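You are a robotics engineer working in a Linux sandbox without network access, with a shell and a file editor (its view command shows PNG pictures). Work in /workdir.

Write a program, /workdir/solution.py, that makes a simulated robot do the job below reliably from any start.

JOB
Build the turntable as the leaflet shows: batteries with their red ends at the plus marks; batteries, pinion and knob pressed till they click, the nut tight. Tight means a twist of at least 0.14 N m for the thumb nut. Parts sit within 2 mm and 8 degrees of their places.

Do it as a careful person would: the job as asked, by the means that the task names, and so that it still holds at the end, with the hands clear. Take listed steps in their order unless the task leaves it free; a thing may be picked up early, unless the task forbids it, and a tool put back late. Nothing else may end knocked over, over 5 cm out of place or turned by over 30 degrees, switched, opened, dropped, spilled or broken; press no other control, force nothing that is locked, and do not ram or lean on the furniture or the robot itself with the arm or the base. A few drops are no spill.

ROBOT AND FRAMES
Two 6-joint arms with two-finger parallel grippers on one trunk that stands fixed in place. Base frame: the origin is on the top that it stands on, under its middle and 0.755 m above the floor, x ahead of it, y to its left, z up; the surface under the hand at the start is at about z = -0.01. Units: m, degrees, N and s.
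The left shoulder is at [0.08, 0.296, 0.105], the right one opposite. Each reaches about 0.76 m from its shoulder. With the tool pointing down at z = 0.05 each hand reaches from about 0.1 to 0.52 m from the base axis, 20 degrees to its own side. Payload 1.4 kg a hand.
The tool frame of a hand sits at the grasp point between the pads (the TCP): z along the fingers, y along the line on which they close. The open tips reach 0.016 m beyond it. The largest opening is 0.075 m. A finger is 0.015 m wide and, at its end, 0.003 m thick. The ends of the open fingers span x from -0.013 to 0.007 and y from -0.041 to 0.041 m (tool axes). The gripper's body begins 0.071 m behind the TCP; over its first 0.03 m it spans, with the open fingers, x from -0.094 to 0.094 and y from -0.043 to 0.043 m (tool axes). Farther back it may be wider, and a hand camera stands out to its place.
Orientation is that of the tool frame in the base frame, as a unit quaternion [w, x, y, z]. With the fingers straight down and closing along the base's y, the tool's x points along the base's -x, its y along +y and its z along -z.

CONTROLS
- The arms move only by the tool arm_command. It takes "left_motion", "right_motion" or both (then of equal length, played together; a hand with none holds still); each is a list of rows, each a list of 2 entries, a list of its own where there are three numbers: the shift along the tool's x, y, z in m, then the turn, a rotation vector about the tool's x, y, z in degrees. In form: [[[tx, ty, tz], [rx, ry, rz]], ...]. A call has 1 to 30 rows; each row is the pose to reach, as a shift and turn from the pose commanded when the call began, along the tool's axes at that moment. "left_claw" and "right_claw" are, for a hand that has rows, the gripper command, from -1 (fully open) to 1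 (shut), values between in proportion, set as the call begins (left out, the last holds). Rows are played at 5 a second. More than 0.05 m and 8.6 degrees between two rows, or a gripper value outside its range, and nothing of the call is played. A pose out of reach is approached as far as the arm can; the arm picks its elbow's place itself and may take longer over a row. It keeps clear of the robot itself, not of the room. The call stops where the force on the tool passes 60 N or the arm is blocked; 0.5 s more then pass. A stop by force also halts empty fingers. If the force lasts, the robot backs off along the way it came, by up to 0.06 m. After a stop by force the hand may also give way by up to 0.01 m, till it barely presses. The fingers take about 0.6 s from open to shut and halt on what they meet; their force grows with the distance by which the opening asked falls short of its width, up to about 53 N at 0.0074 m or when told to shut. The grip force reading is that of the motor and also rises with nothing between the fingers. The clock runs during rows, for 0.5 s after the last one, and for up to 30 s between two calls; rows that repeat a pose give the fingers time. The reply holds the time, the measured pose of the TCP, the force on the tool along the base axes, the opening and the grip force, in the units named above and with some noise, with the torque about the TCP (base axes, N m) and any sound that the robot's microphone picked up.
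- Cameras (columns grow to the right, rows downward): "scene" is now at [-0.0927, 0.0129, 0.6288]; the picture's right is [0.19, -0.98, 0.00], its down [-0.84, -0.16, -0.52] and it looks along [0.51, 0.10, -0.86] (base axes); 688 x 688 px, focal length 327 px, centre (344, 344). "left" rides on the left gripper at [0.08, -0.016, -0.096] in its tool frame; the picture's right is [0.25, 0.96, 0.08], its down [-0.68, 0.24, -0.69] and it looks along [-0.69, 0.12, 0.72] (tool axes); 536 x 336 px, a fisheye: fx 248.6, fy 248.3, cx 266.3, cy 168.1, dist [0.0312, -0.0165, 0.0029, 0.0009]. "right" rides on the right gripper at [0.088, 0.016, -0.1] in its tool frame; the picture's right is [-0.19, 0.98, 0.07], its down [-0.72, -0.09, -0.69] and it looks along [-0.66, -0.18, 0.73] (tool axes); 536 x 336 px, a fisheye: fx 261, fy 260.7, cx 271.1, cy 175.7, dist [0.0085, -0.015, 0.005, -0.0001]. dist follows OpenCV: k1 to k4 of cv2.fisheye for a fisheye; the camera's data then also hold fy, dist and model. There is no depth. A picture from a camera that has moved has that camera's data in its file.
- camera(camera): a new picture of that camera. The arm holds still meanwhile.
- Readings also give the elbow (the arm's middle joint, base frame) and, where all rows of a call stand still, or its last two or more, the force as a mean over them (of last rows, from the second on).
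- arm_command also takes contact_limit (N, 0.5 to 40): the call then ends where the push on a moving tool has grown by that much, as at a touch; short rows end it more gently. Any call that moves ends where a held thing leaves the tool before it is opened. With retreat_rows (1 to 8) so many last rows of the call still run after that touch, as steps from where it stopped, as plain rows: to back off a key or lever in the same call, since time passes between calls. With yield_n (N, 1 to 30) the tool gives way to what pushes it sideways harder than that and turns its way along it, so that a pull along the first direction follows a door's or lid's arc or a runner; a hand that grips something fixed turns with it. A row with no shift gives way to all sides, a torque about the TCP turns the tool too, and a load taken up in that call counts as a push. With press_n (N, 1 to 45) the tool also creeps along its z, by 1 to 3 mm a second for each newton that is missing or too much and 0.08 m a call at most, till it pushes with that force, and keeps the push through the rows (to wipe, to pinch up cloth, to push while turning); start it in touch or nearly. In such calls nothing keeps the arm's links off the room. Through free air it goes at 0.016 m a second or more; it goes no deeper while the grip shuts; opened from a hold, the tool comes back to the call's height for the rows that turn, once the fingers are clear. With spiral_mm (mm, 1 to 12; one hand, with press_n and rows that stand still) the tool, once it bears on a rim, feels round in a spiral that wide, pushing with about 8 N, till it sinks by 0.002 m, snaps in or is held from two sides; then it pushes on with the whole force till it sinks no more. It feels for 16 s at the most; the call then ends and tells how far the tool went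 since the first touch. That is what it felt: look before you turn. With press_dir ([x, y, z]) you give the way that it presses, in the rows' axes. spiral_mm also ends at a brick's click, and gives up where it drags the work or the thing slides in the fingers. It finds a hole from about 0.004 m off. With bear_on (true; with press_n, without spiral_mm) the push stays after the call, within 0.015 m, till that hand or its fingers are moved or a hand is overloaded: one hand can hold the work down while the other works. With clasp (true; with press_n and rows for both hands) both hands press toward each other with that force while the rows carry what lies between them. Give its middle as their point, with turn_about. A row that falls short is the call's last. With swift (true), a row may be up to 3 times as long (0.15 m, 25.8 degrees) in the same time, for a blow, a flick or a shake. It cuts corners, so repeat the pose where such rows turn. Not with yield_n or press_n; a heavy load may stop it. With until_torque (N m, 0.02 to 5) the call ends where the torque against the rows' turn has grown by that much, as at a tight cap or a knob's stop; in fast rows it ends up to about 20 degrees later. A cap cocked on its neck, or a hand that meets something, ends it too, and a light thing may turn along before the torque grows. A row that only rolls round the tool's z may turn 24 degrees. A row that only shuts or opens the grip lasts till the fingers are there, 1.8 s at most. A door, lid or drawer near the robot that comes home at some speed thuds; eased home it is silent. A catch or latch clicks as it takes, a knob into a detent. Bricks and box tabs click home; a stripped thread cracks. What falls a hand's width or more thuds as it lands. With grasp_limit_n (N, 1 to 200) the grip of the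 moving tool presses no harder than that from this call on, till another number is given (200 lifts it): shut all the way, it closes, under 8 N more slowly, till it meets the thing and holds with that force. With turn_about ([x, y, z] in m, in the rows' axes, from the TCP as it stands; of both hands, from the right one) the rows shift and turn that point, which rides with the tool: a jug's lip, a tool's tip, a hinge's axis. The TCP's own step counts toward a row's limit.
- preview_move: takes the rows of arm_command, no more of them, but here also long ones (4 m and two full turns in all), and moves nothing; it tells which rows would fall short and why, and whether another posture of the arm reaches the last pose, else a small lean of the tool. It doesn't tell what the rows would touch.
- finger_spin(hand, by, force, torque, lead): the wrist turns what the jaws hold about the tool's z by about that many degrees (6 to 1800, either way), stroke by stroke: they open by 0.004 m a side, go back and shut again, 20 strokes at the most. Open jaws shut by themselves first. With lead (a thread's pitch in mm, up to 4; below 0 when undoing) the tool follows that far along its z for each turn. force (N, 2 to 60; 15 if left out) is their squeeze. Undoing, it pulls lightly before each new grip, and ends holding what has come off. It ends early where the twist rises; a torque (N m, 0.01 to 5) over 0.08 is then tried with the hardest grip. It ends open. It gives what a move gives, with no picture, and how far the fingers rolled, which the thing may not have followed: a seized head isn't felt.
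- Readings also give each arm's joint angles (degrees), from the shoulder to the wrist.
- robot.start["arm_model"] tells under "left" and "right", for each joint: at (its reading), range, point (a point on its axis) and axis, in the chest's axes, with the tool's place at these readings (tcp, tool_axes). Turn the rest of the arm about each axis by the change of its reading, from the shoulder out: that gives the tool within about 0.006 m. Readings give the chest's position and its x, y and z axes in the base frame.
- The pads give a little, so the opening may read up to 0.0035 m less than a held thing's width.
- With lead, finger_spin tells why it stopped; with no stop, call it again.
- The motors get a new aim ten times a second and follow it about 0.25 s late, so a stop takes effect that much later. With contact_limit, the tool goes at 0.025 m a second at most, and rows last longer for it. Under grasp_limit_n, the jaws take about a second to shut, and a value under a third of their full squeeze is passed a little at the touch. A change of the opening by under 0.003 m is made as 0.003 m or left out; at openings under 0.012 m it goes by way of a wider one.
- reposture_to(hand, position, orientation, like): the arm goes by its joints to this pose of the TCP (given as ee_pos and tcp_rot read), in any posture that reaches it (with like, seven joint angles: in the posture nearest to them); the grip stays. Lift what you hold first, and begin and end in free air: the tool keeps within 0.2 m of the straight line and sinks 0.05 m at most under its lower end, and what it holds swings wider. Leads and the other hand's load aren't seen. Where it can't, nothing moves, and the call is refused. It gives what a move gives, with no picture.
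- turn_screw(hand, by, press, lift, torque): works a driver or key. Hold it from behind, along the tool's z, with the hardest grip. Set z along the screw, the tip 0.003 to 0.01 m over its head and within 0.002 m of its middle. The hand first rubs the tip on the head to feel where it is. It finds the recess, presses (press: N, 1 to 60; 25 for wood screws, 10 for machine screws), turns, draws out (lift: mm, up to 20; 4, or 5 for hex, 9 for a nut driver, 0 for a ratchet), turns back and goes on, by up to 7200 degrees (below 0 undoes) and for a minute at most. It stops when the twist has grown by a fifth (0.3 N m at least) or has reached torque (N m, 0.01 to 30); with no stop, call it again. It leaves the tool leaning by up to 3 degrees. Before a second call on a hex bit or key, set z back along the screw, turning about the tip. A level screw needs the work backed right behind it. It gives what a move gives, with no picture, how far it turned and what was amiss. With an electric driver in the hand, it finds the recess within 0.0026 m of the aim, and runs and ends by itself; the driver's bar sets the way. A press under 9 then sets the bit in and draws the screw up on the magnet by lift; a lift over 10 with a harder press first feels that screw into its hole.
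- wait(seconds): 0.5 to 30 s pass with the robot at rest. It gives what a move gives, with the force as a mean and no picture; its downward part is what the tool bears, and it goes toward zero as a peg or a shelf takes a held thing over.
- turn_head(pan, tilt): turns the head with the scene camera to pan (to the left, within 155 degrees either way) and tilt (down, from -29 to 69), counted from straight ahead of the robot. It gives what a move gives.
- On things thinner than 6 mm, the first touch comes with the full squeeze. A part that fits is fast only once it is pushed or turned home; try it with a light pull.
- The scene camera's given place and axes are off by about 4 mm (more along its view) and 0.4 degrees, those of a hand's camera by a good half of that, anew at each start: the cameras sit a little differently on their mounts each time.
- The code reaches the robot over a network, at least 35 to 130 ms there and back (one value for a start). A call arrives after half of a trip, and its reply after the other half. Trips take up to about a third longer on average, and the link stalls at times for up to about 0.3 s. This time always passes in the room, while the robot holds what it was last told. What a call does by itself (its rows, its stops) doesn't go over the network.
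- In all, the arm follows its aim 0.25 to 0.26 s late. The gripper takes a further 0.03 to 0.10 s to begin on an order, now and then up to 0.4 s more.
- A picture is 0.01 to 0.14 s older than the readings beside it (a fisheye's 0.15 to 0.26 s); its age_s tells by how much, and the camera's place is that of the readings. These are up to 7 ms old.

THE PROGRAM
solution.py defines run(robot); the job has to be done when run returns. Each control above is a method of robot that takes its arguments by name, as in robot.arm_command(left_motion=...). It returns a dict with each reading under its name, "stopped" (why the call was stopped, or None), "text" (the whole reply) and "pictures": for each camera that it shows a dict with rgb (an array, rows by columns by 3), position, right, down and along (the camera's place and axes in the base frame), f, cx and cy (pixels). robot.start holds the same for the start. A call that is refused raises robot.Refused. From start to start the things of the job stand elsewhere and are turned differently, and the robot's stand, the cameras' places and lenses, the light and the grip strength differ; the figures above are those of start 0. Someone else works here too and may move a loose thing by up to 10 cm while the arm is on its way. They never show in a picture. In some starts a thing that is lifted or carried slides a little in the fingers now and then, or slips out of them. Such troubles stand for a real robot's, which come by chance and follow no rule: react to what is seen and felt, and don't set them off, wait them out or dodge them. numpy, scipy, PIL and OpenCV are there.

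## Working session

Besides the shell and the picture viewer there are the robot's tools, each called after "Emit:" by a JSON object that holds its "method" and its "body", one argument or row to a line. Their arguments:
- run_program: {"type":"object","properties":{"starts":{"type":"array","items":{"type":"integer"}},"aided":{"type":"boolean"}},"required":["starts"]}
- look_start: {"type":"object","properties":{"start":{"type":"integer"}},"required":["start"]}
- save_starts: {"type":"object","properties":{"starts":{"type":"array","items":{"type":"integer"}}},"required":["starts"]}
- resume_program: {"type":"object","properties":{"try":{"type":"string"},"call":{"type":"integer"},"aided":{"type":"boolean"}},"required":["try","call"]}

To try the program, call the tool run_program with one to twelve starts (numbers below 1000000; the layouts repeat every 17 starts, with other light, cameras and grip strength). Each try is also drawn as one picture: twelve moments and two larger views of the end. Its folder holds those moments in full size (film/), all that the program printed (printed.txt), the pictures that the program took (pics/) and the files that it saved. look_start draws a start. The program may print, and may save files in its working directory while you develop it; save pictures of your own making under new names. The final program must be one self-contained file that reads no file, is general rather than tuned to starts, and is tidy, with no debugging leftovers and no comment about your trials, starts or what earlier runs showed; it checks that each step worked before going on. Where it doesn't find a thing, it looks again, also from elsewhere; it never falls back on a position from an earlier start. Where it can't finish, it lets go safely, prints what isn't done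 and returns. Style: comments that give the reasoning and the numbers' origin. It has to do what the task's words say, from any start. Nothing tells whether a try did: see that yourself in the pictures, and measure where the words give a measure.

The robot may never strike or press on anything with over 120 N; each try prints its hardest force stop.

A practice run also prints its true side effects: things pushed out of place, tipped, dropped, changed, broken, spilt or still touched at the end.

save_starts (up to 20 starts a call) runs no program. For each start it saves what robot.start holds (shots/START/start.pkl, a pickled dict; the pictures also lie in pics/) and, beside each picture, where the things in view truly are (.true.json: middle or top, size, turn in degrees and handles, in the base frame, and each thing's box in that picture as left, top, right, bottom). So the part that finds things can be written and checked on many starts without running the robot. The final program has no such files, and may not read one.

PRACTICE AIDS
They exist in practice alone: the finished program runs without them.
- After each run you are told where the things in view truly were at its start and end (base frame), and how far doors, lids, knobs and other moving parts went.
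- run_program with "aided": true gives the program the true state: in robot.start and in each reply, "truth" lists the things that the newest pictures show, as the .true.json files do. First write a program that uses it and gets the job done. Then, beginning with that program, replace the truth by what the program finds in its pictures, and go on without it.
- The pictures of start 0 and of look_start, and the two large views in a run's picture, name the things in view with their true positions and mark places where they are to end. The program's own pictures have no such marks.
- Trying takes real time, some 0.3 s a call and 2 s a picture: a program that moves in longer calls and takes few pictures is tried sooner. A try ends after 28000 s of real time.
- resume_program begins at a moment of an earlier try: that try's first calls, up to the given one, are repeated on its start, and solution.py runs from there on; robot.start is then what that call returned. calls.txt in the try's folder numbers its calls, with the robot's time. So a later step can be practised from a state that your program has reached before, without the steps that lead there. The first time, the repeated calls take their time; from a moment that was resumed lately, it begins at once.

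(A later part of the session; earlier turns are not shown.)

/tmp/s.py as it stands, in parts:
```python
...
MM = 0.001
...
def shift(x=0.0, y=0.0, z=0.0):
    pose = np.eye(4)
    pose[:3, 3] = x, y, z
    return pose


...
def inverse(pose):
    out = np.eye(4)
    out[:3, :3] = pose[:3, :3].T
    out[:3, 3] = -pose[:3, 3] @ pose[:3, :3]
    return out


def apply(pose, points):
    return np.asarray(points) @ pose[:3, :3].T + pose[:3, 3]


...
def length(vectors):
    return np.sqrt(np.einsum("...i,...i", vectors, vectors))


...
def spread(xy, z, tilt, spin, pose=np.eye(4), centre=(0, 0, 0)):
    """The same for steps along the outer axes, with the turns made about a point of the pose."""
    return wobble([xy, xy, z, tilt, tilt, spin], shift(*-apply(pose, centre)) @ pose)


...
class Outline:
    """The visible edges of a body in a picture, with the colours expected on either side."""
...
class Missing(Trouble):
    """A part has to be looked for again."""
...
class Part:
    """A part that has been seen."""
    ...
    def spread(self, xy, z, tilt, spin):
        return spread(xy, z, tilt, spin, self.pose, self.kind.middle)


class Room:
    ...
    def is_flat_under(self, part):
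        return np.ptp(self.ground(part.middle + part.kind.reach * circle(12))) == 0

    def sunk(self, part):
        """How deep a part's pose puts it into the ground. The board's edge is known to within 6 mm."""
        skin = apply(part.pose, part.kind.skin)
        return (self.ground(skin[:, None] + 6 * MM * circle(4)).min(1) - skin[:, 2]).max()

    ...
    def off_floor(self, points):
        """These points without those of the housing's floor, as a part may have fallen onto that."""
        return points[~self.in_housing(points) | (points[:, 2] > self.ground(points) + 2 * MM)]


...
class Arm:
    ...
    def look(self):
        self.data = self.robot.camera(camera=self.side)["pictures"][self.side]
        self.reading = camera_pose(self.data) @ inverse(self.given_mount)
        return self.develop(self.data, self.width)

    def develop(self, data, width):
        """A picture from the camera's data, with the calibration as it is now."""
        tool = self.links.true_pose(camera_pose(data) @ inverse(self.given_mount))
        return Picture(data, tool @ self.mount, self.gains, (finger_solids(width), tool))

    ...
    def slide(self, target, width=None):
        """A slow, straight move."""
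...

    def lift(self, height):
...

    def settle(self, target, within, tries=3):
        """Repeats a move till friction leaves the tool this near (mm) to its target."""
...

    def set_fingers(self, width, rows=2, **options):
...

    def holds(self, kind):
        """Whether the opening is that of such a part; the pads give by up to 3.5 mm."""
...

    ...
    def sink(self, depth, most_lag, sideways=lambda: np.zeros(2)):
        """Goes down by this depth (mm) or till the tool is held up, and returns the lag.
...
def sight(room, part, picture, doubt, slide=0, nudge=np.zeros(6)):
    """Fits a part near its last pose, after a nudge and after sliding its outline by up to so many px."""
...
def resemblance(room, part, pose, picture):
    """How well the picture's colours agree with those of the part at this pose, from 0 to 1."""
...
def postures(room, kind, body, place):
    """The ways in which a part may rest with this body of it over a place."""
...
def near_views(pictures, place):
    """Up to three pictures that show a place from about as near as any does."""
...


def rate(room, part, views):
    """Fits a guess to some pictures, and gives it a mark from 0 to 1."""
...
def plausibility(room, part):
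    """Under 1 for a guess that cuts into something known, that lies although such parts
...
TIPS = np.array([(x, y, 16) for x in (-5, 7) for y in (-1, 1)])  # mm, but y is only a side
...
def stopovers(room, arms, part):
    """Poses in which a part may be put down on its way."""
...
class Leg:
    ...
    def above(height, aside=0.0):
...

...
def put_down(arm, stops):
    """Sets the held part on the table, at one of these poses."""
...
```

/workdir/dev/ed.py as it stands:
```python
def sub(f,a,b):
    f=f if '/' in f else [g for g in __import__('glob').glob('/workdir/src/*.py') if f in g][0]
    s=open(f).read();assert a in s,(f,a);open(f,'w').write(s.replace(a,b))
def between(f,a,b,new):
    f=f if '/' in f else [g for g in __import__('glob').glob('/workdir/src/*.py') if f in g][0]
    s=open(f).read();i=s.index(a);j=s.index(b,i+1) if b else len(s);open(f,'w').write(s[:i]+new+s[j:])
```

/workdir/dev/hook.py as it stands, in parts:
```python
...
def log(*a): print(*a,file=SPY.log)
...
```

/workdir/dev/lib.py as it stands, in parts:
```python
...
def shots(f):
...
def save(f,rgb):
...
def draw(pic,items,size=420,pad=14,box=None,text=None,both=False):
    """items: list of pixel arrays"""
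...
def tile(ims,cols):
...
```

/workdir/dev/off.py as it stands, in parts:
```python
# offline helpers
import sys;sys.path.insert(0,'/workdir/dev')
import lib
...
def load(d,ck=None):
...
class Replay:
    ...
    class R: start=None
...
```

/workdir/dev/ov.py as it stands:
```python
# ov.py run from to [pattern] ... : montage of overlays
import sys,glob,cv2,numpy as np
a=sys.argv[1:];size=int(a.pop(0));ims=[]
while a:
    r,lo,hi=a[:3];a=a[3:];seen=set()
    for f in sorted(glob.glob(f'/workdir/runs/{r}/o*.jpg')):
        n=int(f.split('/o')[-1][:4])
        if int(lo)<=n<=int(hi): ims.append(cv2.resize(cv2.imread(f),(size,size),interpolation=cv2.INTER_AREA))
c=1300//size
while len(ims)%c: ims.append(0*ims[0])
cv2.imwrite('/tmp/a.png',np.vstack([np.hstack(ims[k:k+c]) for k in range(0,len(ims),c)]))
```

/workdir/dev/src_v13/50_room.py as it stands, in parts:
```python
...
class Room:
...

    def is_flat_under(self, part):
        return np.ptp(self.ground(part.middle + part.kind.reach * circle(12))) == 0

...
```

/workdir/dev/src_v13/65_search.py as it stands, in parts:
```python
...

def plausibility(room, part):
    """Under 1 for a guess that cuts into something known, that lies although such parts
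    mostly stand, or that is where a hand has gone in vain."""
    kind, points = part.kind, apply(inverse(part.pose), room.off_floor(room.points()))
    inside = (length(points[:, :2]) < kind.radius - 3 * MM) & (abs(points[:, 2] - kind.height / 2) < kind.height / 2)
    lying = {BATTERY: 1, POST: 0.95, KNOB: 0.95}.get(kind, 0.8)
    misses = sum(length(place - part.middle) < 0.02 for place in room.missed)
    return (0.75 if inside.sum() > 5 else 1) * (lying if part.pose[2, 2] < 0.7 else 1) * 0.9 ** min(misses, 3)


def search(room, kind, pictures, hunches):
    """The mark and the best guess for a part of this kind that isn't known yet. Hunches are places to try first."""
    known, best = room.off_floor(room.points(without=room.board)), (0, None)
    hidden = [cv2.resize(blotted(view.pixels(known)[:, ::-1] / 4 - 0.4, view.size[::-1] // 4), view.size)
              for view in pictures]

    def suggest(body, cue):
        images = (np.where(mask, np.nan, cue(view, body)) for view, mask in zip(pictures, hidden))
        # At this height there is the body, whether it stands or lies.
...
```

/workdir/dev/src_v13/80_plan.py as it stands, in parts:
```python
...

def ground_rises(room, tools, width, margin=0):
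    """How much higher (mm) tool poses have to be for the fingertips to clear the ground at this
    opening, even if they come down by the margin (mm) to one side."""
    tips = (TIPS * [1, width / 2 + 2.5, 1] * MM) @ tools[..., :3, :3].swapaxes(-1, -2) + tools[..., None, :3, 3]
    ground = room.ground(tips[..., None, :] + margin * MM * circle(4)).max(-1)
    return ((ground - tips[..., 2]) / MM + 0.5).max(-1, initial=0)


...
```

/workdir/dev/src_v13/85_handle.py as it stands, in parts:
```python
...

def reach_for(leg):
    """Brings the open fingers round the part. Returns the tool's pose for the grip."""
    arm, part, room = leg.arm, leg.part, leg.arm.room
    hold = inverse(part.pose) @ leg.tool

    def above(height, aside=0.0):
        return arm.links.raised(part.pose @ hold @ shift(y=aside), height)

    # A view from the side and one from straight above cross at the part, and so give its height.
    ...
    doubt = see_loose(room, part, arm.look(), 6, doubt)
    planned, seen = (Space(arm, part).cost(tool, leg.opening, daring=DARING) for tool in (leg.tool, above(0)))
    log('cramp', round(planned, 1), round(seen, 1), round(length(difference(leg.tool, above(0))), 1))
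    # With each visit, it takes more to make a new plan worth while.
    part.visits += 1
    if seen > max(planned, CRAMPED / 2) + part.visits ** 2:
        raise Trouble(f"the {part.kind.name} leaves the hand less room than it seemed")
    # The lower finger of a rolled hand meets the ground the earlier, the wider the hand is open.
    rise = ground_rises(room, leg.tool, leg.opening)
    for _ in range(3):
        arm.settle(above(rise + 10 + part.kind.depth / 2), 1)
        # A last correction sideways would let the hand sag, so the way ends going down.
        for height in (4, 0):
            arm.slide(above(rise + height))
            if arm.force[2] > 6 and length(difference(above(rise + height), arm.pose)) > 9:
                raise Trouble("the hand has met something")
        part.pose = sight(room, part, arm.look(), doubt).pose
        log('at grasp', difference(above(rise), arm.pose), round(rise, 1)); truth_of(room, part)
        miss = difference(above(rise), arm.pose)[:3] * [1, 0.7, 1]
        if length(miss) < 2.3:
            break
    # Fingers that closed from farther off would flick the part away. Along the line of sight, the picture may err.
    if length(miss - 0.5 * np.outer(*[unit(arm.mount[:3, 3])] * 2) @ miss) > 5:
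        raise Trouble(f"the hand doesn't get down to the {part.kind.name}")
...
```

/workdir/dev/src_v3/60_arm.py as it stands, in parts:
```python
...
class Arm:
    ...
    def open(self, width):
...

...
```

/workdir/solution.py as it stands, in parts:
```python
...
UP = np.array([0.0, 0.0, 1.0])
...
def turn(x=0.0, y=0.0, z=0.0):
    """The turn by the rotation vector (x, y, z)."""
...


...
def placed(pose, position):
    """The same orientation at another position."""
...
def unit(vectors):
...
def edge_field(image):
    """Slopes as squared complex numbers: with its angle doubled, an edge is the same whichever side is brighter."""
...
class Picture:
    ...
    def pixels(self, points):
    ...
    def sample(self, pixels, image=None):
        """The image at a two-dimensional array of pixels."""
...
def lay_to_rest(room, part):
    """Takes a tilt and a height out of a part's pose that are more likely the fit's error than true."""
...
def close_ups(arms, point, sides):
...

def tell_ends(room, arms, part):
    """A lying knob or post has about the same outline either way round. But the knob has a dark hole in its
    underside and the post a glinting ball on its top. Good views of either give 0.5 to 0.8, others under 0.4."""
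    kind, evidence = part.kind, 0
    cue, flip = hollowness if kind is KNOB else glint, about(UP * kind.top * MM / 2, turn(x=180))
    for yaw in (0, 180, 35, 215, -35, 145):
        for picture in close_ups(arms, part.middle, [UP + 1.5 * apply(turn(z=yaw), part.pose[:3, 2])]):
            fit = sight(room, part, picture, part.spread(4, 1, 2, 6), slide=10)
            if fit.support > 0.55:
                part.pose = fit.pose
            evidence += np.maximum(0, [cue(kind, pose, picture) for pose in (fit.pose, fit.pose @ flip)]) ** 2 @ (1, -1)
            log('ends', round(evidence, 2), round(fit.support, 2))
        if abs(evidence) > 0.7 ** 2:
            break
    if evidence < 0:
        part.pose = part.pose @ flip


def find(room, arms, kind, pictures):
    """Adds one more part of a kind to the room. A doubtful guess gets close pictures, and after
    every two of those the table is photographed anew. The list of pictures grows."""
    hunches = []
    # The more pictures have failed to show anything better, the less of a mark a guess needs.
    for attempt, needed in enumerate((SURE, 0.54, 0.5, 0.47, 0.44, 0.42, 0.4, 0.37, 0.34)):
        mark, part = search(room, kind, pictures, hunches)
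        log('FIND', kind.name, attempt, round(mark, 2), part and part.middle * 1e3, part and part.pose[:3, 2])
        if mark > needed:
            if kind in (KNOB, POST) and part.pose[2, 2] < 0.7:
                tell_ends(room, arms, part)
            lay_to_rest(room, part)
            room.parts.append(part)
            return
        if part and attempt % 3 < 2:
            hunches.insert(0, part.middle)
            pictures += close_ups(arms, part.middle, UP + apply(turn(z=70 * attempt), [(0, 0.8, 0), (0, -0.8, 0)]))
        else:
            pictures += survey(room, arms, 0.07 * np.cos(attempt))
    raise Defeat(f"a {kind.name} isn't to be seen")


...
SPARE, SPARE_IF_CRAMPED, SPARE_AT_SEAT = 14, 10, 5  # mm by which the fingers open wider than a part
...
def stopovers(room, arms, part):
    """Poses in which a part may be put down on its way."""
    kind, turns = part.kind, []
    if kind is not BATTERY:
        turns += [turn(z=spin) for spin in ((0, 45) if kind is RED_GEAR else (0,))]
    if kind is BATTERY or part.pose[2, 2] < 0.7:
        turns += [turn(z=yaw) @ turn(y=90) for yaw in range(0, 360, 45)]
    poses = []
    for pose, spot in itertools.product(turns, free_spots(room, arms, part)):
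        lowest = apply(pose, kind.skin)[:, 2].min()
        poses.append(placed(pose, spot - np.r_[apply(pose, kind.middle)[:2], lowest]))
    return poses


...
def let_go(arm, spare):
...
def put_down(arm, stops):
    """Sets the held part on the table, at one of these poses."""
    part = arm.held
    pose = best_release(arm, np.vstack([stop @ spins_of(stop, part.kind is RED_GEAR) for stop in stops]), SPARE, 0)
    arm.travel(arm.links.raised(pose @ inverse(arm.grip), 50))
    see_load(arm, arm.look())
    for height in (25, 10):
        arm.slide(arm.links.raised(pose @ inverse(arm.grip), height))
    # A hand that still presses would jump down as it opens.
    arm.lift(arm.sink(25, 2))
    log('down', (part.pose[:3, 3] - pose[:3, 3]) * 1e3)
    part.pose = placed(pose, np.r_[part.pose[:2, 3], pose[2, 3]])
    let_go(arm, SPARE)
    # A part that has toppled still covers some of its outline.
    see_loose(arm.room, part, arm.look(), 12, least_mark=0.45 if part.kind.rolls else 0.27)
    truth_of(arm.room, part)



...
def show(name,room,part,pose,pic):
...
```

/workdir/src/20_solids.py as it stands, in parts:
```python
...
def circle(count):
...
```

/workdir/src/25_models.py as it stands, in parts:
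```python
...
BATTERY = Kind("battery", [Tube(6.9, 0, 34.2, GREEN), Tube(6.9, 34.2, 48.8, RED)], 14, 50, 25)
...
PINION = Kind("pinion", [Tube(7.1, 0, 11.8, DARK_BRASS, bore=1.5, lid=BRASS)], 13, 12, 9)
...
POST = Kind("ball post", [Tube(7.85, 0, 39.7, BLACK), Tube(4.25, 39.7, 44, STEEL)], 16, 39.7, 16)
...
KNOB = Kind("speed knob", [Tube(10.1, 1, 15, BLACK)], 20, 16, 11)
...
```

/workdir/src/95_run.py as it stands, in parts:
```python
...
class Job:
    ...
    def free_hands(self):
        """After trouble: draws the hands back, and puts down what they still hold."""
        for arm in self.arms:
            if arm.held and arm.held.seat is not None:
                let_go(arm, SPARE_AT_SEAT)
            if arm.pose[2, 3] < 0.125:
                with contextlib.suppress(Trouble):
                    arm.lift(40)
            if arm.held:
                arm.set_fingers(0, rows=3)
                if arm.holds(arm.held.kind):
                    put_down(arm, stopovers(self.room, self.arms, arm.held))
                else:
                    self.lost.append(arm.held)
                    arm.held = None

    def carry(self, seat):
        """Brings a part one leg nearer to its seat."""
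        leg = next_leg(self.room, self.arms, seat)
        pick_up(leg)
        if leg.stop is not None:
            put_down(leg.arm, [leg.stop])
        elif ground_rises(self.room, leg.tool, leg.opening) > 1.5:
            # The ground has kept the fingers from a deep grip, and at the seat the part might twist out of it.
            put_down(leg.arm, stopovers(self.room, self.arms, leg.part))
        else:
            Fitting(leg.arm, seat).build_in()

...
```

```bash
cd /workdir && dev/lg 059_start258 336 420 175 | grep -v "^way\|preview\|^housing" | head -90
```

```text
SEAT motor [-0.06 0.06 0.03] [-0.21 0.1 0. ] 0.84 55
CHECKPOINT pinion 336 t 519.5 cpu 128 16:06:21
plan pinion [195.84 -208.49 5.36] 1 5.2 [[196.0, -208.0, -1.0], (0, 12.0, 9.0), [346.0, 203.0, 28.0]]
first grasp 0.8 z [-0.17 -0.12 -0.98] y [-0.58 0.81 -0. ] 27
 #338 t525.6 l 18 [-173.9 -372. -12.1] {'claw': 0.28} -> [169.9 -166.5 82.6] F [-0.7, 2.2, -0.6] w 26.3 0.0 
loose pinion [0. -1.57 0.16] [0.1 0.04 -0. ] 0.82 44 mark 0.74
 #340 t527.8 l 7 [-2.2 -50.2 22.7] -> [195.7 -206.4 59.1] F [-1.1, 3.0, -0.6] w 26.3 0.1 
NOTE refit 0.59 0.7
loose pinion [-1.39 0.25 0.17] [0.12 0.21 0.07] 0.59 46 mark 0.54
cramp 0.0 0.1 2.0
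 #342 t529.2 l 3 [-3.1 -0.9 24.1] -> [195.8 -211.8 36.6] F [-0.6, 2.6, 0.7] w 26.3 0.1 
 #343 t530.2 l 2 [-1.6 2.3 0.8] -> [196. -210.9 34.9] F [0.0, -0.6, 0.1] w 26.3 0.1 
 #344 t531.2 l 2 [-0.6 1.6 -0.7] -> [194.9 -208. 31.2] F [0.0, -2.4, -0.2] w 26.3 0.0 
 #345 t532.1 l 2 [-1.1 -1.6 6.1] -> [195.6 -208.8 27.6] F [0.5, -2.1, 0.0] w 26.3 0.0 
 #346 t533.1 l 2 [-1. -0.6 6.5] -> [195.4 -209.6 24.1] F [1.6, -3.3, 1.3] w 26.3 0.0 
at grasp [0.88 -0.06 -3. 0.62 -0.13 0.25] 0.0
 #348 t534.2 l 2 [1.9 0.3 -11.2] -> [196.1 -209.3 34.8] F [-1.4, 3.0, 0.1] w 26.3 0.2 
 #349 t535.2 l 2 [-1.6 0.2 9.6] -> [195.9 -209. 24.3] F [1.5, -1.9, 1.3] w 26.3 0.1 
 #350 t536.2 l 2 [-0.3 -0.2 3.2] -> [195.9 -209. 24. ] F [1.7, -2.1, 2.6] w 26.3 0.0 
at grasp [0.41 -0.12 -3.61 0.2 -0.14 -0.24] 0.0
 #352 t537.3 l 2 [2.4 0.4 -10.6] -> [195.6 -209. 30.1] F [-0.5, 4.2, -0.5] w 26.3 0.1 
 #353 t538.2 l 2 [0.8 0.1 -5. ] -> [195.6 -209.5 31. ] F [2.0, -1.9, -0.4] w 26.3 0.0 
 #354 t539.2 l 2 [0.4 0.5 -4.2] -> [196.2 -209.2 37.5] F [3.2, -6.8, 1.1] w 26.3 0.0 
 #355 t540.2 l 2 [-2.2 0.2 12.6] -> [195.3 -208.9 24.8] F [4.5, -7.5, 1.4] w 26.3 0.1 
 #356 t541.2 l 2 [-1.1 -0.5 3.9] -> [195.7 -208.7 24.1] F [0.5, -2.4, 2.0] w 26.3 0.0 
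at grasp [1.23 0.53 -3.14 0.47 -0.18 0.08] 0.0
 #358 t543.1 l 5 [0. 0. 0.] {'claw': 1.0} -> [195.9 -208.7 23.9] F [-0.5, 1.5, -0.2] w 11.8 54.1 
 #359 t544.9 l 5 [9.6 0.1 -48.8] -> [195.9 -208.3 69. ] F [3.1, -7.5, 0.7] w 11.8 54.0 
slid? 0.47 32 [0.18 0.44 0.5 0.18 0.96 0.06]
load pinion [-3.12 0.17 22.69] [0.21 -0. -0.98] [0.39 0.17 0.07 0.01 -0.01 0. ] 0.29 34
release 0.7 [-21.27 29.66 87.51 74.85 1.96 -10.06]
 #361 t548.9 l 15 [-337.2 248.3 -137.9] -> [350.2 199.5 114.7] F [1.3, -1.5, 0.0] w 11.8 54.0 
slid? 0.64 33 [0. 0. 0. 0. 0. 0.]
load pinion [-3.41 -0.04 22.61] [0.21 0. -0.98] [0.68 -0.04 0.09 -0. 0.02 -0. ] 0.64 33
 #363 t550.1 l 2 [5.5 2.6 -2. ] -> [347. 203.9 117.7] F [1.5, -1.7, -0.2] w 11.8 54.1 
 #364 t551.5 l 4 [-4.8 -1. 40.2] -> [345. 207.1 81.4] F [-0.3, -0.2, 1.5] w 11.8 54.5 
 #365 t552.5 l 2 [-4. -1.3 3.4] -> [345.6 206. 75. ] F [-1.4, 0.4, -1.0] w 11.8 54.0 
 #366 t553.5 l 2 [-1.4 -0.6 -2.6] -> [347.4 204.5 75.4] F [-0.2, -0.5, -1.1] w 11.8 54.2 
 #367 t556.1 l 10 [-2.4 -0.4 11. ] -> [349.8 203.3 67.4] F [0.3, 0.4, 0.3] w 11.8 53.9 
slid? 0.65 34 [0. 0. 0. 0. 0. 0.]
load pinion [-3.52 -0.07 22.64] [0.21 0. -0.98] [0.79 -0.07 0.03 -0.01 -0.06 -0. ] 0.65 34
PECK hover [3.68 0.34 7.21]
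 #369 t558.9 l 10 [0.8 -2.3 9.6] -> [345.6 203.4 58.4] F [1.6, -0.4, -0.3] w 11.8 53.7 
 #370 t559.9 l 2 [-0.6 -0. 2.4] -> [345.5 203.4 56.3] F [0.4, -0.9, 1.3] w 11.8 54.1 
 #371 t560.9 l 2 [-0.6 -0. 2.4] -> [345.8 204. 55.7] F [-2.1, 1.1, 1.7] w 11.8 54.3 
slid? 0.66 32 [0.64 0.31 0.22 0.01 -2.55 0. ]
load pinion [-3.52 -0.16 22.67] [0.21 0. -0.98] [0.78 -0.16 -0. -0.02 -0.07 -0. ] 0.59 34
PECK [0. 0.] [-0.59 0.58 -4.4 ] 1.9 [-2.1 1.1 1.7]
 #373 t562.2 l 2 [0.4 0. -1.9] -> [345.6 203.7 55.9] F [-1.0, 0.2, 2.0] w 11.8 53.7 
 #374 t563.2 l 2 [-1. -0.2 2.4] -> [345.7 203.6 55.7] F [0.8, 0.2, 3.3] w 11.8 54.0 
 #375 t564.2 l 2 [-0.9 -0.2 2.4] -> [346. 203.1 55.4] F [1.5, -0.1, 3.8] w 11.8 54.1 
slid? 0.65 34 [0. 0. 0. 0. 0. 0.]
load pinion [-3.49 -0.22 22.68] [0.21 0. -0.98] [0.75 -0.22 -0. -0.02 -0.07 -0. ] 0.65 34
LOWER [-0.64 0.56 3.57] 4.5 [1.5 -0.1 3.8]
 #377 t565.5 l 2 [1. 0. -4.4] -> [345.7 203.1 55.7] F [0.7, -0.3, 2.0] w 11.8 53.7 
 #378 t566.6 l 3 [-9.1 -0.2 9. ] -> [347.2 202.6 54.7] F [-0.4, 0.3, 6.1] w 11.8 54.3 
 #379 t567.8 l 3 [-8. -0.4 10.3] -> [347.3 202.2 54.2] F [0.1, 0.2, 11.7] w 11.8 54.3 
 #380 t569.0 l 3 [-8.2 -0. 9.8] -> [347.2 202. 53.6] F [1.2, -0.9, 17.6] w 11.8 54.0 
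 #381 t570.2 l 3 [-7.9 -0.1 10. ] -> [347.2 201.5 52.9] F [-0.8, 0.5, 19.7] w 11.8 53.7 
 #382 t571.4 l 3 [-7.4 0.1 10.2] -> [346.7 202. 48.4] F [-0.6, 0.9, 23.0] w 11.8 53.8 
 #383 t572.6 l 3 [-7.4 -0.3 14. ] -> [345.7 202.8 44.2] F [-0.9, 1.6, 28.1] w 11.8 53.7 
 #384 t573.8 l 3 [-6.9 -0.3 13.8] -> [344.7 202.5 38.8] F [0.5, 0.9, 33.1] w 11.8 54.1 
 #385 t575.2 l 4 [-5.9 0.2 14.9] -> [343.8 203.5 36.6] F [0.0, 0.3, 39.3] w 11.8 53.4 
 #386 t576.4 l 3 [-5.9 -0.5 11.8] -> [343.6 202.5 35.7] F [-0.3, 0.7, 45.2] w 11.8 54.2 
 #387 t577.5 l 3 [-4.7 0.3 10.5] -> [343.9 202.2 35.4] F [0.9, 0.1, 51.8] w 11.8 53.8 
 #388 t578.9 l 3 [-4.4 -0.1 9.8] -> [331.7 210.6 48.7] F [-0.8, -0.6, 0.7] w 11.8 54.0 stopped in row 3 (left hand): the arm was blocked (hand on something outside); the comma
TROUBLE stopped in row 3 (left hand): the arm was blocked (hand on something outside); the commanded pose is now the measured one
 #389 t580.3 l 4 [11.4 0. -38.3] -> [342.5 204.4 72.5] F [3.0, -1.4, 1.2] w 11.8 54.3 stops so far: 1
 #390 t581.5 l 3 [0. 0. 0.] {'claw': 1.0} -> [342.6 204.6 72.3] F [0.6, 0.0, -1.0] w 11.8 54.0 stops so far: 1
release 0.4 [-72.17 24.21 104.62 63.16 -0.01 0.17]
 #392 t586.1 l 13 [82.3 -238.2 24.4] -> [142.9 48.7 69.9] F [-0.6, -0.5, 0.9] w 11.8 54.0 stops so far: 1
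slid? 0.45 33 [-1.87 1.05 -0.68 0.37 -1.3 0.25]
load pinion [-3.05 0.02 22.77] [0.21 -0. -0.98] [0.3 0.02 0. 0. -0.05 0. ] 0.29 34
 #394 t587.4 l 3 [-6.4 -0.4 30. ] -> [142.6 48.9 39.2] F [-0.4, 0.5, 0.4] w 11.8 54.1 stops so far: 1
 #395 t588.4 l 2 [-3. -0.3 14.6] -> [142. 48.8 23.1] F [-0.2, -1.6, 1.1] w 11.8 53.6 stops so far: 1
 #396 t589.3 l 2 [-0.6 -0. 2.4] -> [142.2 49. 20.9] F [-0.3, 0.2, 0.3] w 11.8 54.1 stops so far: 1
 #397 t590.3 l 2 [-0.6 -0. 2.4] -> [142. 48.8 18. ] F [0.3, 0.2, 0.7] w 11.8 53.5 stops so far: 1
 #398 t591.3 l 2 [-0.6 -0. 2.4] -> [142.3 48.4 15.6] F [0.4, -0.5, 0.1] w 11.8 53.6 stops so far: 1
 #399 t592.3 l 2 [-0.6 -0. 2.4] -> [142.5 48.5 12.8] F [-0.2, -1.0, 0.6] w 11.8 54.1 stops so far: 1
 #400 t593.3 l 2 [-0.6 -0. 2.4] -> [142.4 48.4 12.6] F [-0.1, 0.1, 1.9] w 11.8 54.2 stops so far: 1
 #401 t594.3 l 2 [0.5 0. -2.3] -> [142.2 48.4 12.7] F [-0.5, 0.2, 2.5] w 11.8 53.5 stops so far: 1
down [-0.24 -0.57 -1.59]
 #402 t595.7 l 3 [0. 0. 0.] {'claw': 0.28} -> [143.4 48.7 12.7] F [-1.0, 0.8, 1.3] w 26.6 0.0 stops so far: 1
 #403 t597.0 l 4 [10.4 0.9 -43.9] -> [143.8 50.5 53.2] F [0.5, -0.1, -0.5] w 26.6 0.0 stops so far: 1
NOTE refit 0.65 0.74
loose pinion [-3.31 4.79 -0.61] [-0.32 0.9 -0.04] 0.65 46 mark 0.57
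CHECKPOINT pinion 404 t 597.0 cpu 133 16:08:54
plan pinion [136.5 54.14 -4.53] 1 2.3 [[136.0, 54.0, -10.0], (0, 0.0, 8.0), [346.0, 203.0, 28.0]]
first grasp 0.0 z [-0.01 0.01 -1. ] y [0.94 0.34 -0.01] 27
 #406 t598.9 l 3 [15.5 46.8 -31.7] {'claw': 0.28} -> [184.8 69.4 91.2] F [-0.2, -0.8, 0.7] w 26.6 0.0 stops so far: 1
```

```bash
cd /workdir && cat > /tmp/e2.py <<'E'
import sys;sys.path.insert(0,'/workdir/dev')
from ed import *
sub('80_','''def ground_rises(room, tools, width, margin=0):
    """How much higher (mm) tool poses have to be for the fingertips to clear the ground at this
    opening, even if they come down by the margin (mm) to one side."""
    tips = (TIPS * [1, width / 2 + 2.5, 1] * MM) @ tools[..., :3, :3].swapaxes(-1, -2) + tools[..., None, :3, 3]
    ground = room.ground(tips[..., None, :] + margin * MM * circle(4)).max(-1)
    return ((ground - tips[..., 2]) / MM + 0.5).max(-1, initial=0)
''','''def tips_sunk(room, tools, width, margin=0):
    """How deep tool poses put the fingertips into the ground at this opening, if
    they may come down by the margin (mm) to one side."""
    tips = (TIPS * [1, width / 2 + 2.5, 1] * MM) @ tools[..., :3, :3].swapaxes(-1, -2) + tools[..., None, :3, 3]
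    return (room.ground(tips[..., None, :] + margin * MM * circle(4)).max(-1) - tips[..., 2]).max(-1)


def ground_rises(room, tools, width, margin=0):
    """How much higher (mm) they have to be for the fingertips to clear it."""
    return np.maximum(0, tips_sunk(room, tools, width, margin) / MM + 0.5)
''')
sub('85_','''def reach_for(leg):''','''def feel_height(arm, part, doubt):
    """Corrects a part's pose by a touch of the open fingertips on the ground beside it, and returns the doubt left."""
    room, lag = arm.room, arm.sink(15, 2)
    picture = arm.look()
    part.pose = sight(room, part, picture, doubt).pose
    error, sight_line = room.sunk(part) - tips_sunk(room, arm.pose, arm.width), part.middle - picture.eye
    log('NOTE felt', round(error * 1e3, 1), round(lag, 1))
    arm.lift(lag)
    if lag < 2 or abs(error) > 8 * MM:
        return doubt
    part.pose = shift(*sight_line / sight_line[2] * error) @ part.pose
    return part.spread(1.5, 0.3, 0.2, 1)


def reach_for(leg):''')
sub('85_','''    rise = ground_rises(room, leg.tool, leg.opening)
    for _ in range(3):
''','''    rise = ground_rises(room, leg.tool, leg.opening)
    # These go on by just 6 mm before they are pressed, and pictures may err in height by nearly as much.
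    if part.kind in (PINION, KNOB) and leg.stop is None and room.is_flat_under(part, 15 * MM):
        arm.settle(above(16), 1)
        arm.slide(above(4))
        doubt = feel_height(arm, part, doubt)
    for _ in range(3):
''')
sub('50_','''    def is_flat_under(self, part):
        return np.ptp(self.ground(part.middle + part.kind.reach * circle(12))) == 0''','''    def is_flat_under(self, part, margin=0.0):
        return np.ptp(self.ground(part.middle + (part.kind.reach + margin) * circle(12))) == 0''')
between('65_','def plausibility','def search','''def plausibility(room, part):
    """Under 1 for a guess that cuts into something known, that floats, that lies although
    such parts mostly stand till something has gone wrong, or that is where a hand has gone in vain."""
    kind, points = part.kind, apply(inverse(part.pose), room.off_floor(room.points()))
    inside = (length(points[:, :2]) < kind.radius - 3 * MM) & (abs(points[:, 2] - kind.height / 2) < kind.height / 2)
    impossible = inside.sum() > 5 or room.sunk(part) < -15 * MM
    lying = 1 if room.missed else {BATTERY: 1, POST: 0.95, KNOB: 0.95}.get(kind, 0.8)
    misses = sum(length(place - part.middle) < 0.02 for place in room.missed)
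    return (0.75 if impossible else 1) * (lying if part.pose[2, 2] < 0.7 else 1) * 0.9 ** min(misses, 3)


''')
E
python /tmp/e2.py; cat > /tmp/m3.py <<'E'
import sys;sys.path.insert(0,'/workdir/dev')
from off import *
d='/workdir/runs/059_start258'
job=pickle.load(open(d+'/ck404.pkl','rb'));room=job.room;A={a.side:a for a in job.arms}
sh=[s for s in shots(d+'/shots.pk') if 403<s['n']<412]
place=[p.middle for p in room.parts if p.kind is PINION][0]
room.parts=[p for p in room.parts if p.kind is not PINION]
P=[(s['n'],A[s['cam']].develop(s,s['read'][s['cam']+'_gripper_width']*1e3)) for s in sh]
ims=[]
pics=[p for n,p in P];place[2]=room.ground(place)
views=near_views(pics,place);R=[]
for pose in postures(room,PINION,PINION.solids[0],place):
    part=Part(PINION,pose);R.append((rate(room,part,views),part))
up=R[0];R.sort(key=lambda r:-r[0])
print(len(views),up[0],[(round(m,2),p.pose[:3,2].round(1),(p.middle*1e3).round()) for m,p in R[:4]])
for part in (R[0][1],up[1]):
    for v in pics:
        f=sight(room,part,v,part.spread(2,1,2,2),0)
        ims.append(draw(v,[Outline(v,PINION.solids,f.pose).pixels],size=210,both=True,text=f'{f.support:.2f} {f.weakest:.2f} {resemblance(room,part,f.pose,v):.2f}'))
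save('/tmp/a.png',tile(ims[:15],3))
E
python /tmp/m3.py
```

```text
3 0.5032449635664289 [(np.float64(0.65), array([ 0.3, -0.9, -0. ]), array([135.,  54.,  -3.])), (np.float64(0.63), array([0.9, 0.3, 0. ]), array([135.,  54.,  -3.])), (np.float64(0.62), array([-0.4,  0.9, -0. ]), array([135.,  54.,  -2.])), (np.float64(0.6), array([-0.3,  1. , -0. ]), array([135.,  54.,  -2.]))]
```

View /tmp/a.png

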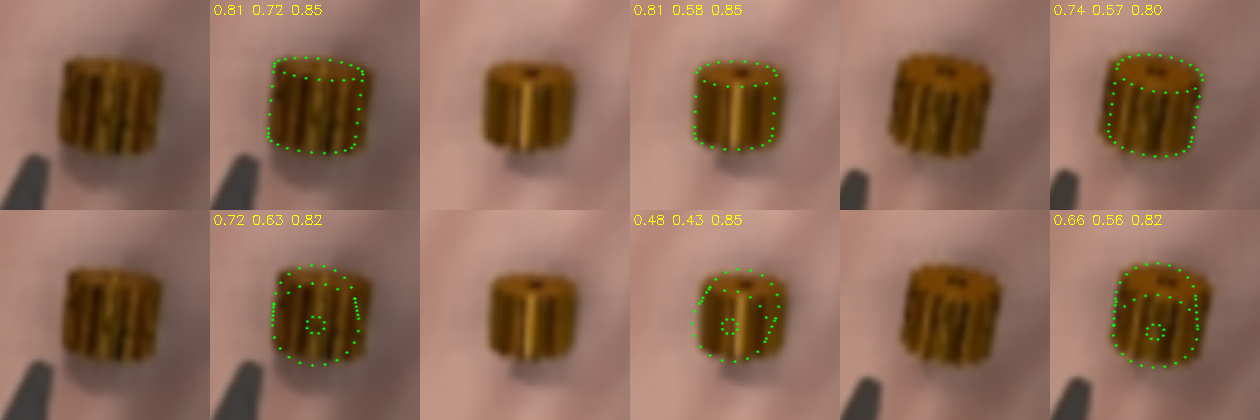

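```bash
cd /workdir && cat > /tmp/e3.py <<'E'
import sys;sys.path.insert(0,'/workdir/dev')
from ed import *
between('95_','''            if arm.held:
                arm.set_fingers(0, rows=3)''','''    def carry''','''            if part := arm.held:
                arm.set_fingers(0, rows=3)
                if not arm.holds(part.kind):
                    arm.held = None
                    raise Missing(part, "has slipped out of the fingers")
                put_down(arm, stopovers(self.room, self.arms, part))
                if part.kind in (PINION, KNOB):
                    raise Missing(part, "may have rolled over between the fingers")

''')
E
python /tmp/e3.py; sed -n 30,50p src/95_run.py; dev/stub "'059_start258/ck404.pkl',troubles=6,left=10,fix=lambda j:j.lost.extend(j.room.loose(lib.PINION))"
```

```text
    def free_hands(self):
        """After trouble: draws the hands back, and puts down what they still hold."""
        for arm in self.arms:
            if arm.held and arm.held.seat is not None:
                let_go(arm, SPARE_AT_SEAT)
            if arm.pose[2, 3] < 0.125:
                with contextlib.suppress(Trouble):
                    arm.lift(40)
            if part := arm.held:
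                arm.set_fingers(0, rows=3)
                if not arm.holds(part.kind):
                    arm.held = None
                    raise Missing(part, "has slipped out of the fingers")
                put_down(arm, stopovers(self.room, self.arms, part))
                if part.kind in (PINION, KNOB):
                    raise Missing(part, "may have rolled over between the fingers")

    def carry(self, seat):
        """Brings a part one leg nearer to its seat."""
        leg = next_leg(self.room, self.arms, seat)
        pick_up(leg)
```

Emit:
{"method": "resume_program", "body": {
  "try": "059_start258",
  "call": 404,
  "aided": true
}}

```text
start 258: the program ran to its end; ended at 910 s after 108 calls; force stops 0; side effects: none; picture: runs/060_start258/film.png
truly, at the start (base frame, m): motor middle [0.158, -0.159, 0.006], turned 79.0 degrees; blue gear middle [0.303, 0.336, 0.006], turned -69.0 degrees; yellow gear middle [0.29, 0.549, 0.006], turned -67.0 degrees; red gear middle [0.298, 0.402, 0.008], turned 101.0 degrees; ball post middle [0.243, 0.348, 0.022], turned 74.0 degrees; ball post middle [0.22, 0.294, 0.022], turned -37.0 degrees; ball post middle [0.242, 0.428, 0.022], turned 138.0 degrees; ball post middle [0.198, 0.448, 0.022], turned -27.0 degrees; platter middle [0.43, -0.371, 0.01], turned -149.0 degrees; pinion middle [0.196, -0.208, 0.005], turned 2.0 degrees; battery middle [0.188, -0.03, -0.003], turned 109.0 degrees; battery middle [0.378, -0.096, -0.003], turned 170.0 degrees; battery middle [0.372, -0.033, -0.003], turned -7.0 degrees; thumb nut middle [0.241, -0.414, 0.007], turned -168.0 degrees; speed knob middle [0.426, -0.205, 0.007], turned -69.0 degrees; turntable housing middle [0.313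, 0.152, 0.042], turned -91.0 degrees
truly, at the end (base frame, m): motor middle [0.346, 0.202, 0.021], turned 51.0 degrees; blue gear middle [0.303, 0.336, 0.006], turned -69.0 degrees; yellow gear middle [0.29, 0.549, 0.006], turned -67.0 degrees; red gear middle [0.298, 0.402, 0.008], turned 101.0 degrees; ball post middle [0.243, 0.348, 0.022], turned 74.0 degrees; ball post middle [0.22, 0.294, 0.022], turned -37.0 degrees; ball post middle [0.242, 0.428, 0.022], turned 138.0 degrees; ball post middle [0.198, 0.448, 0.022], turned -27.0 degrees; platter middle [0.43, -0.371, 0.01], turned -149.0 degrees; pinion middle [0.136, 0.056, -0.003], turned -160.0 degrees; battery middle [0.261, 0.153, 0.017], turned -91.0 degrees; battery middle [0.235, 0.154, 0.017], turned -90.0 degrees; battery middle [0.287, 0.153, 0.017], turned -91.0 degrees; thumb nut middle [0.241, -0.414, 0.007], turned -168.0 degrees; speed knob middle [0.426, -0.205, 0.007], turned -69.0 degrees; turntable housing middle [0.313, 0.153, 0.042], turned -91.0 degrees
Trying again, as the pinion is out of both hands' reach.
Trying again, as the pinion is out of both hands' reach.
Trying again, as the pinion is out of both hands' reach.
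Trying again, as the pinion is out of both hands' reach.
Trying again, as the pinion is out of both hands' reach.
Trying again, as the pinion is out of both hands' reach.
Trying again, as the pinion is out of both hands' reach.
ended Halt('troubles')
```

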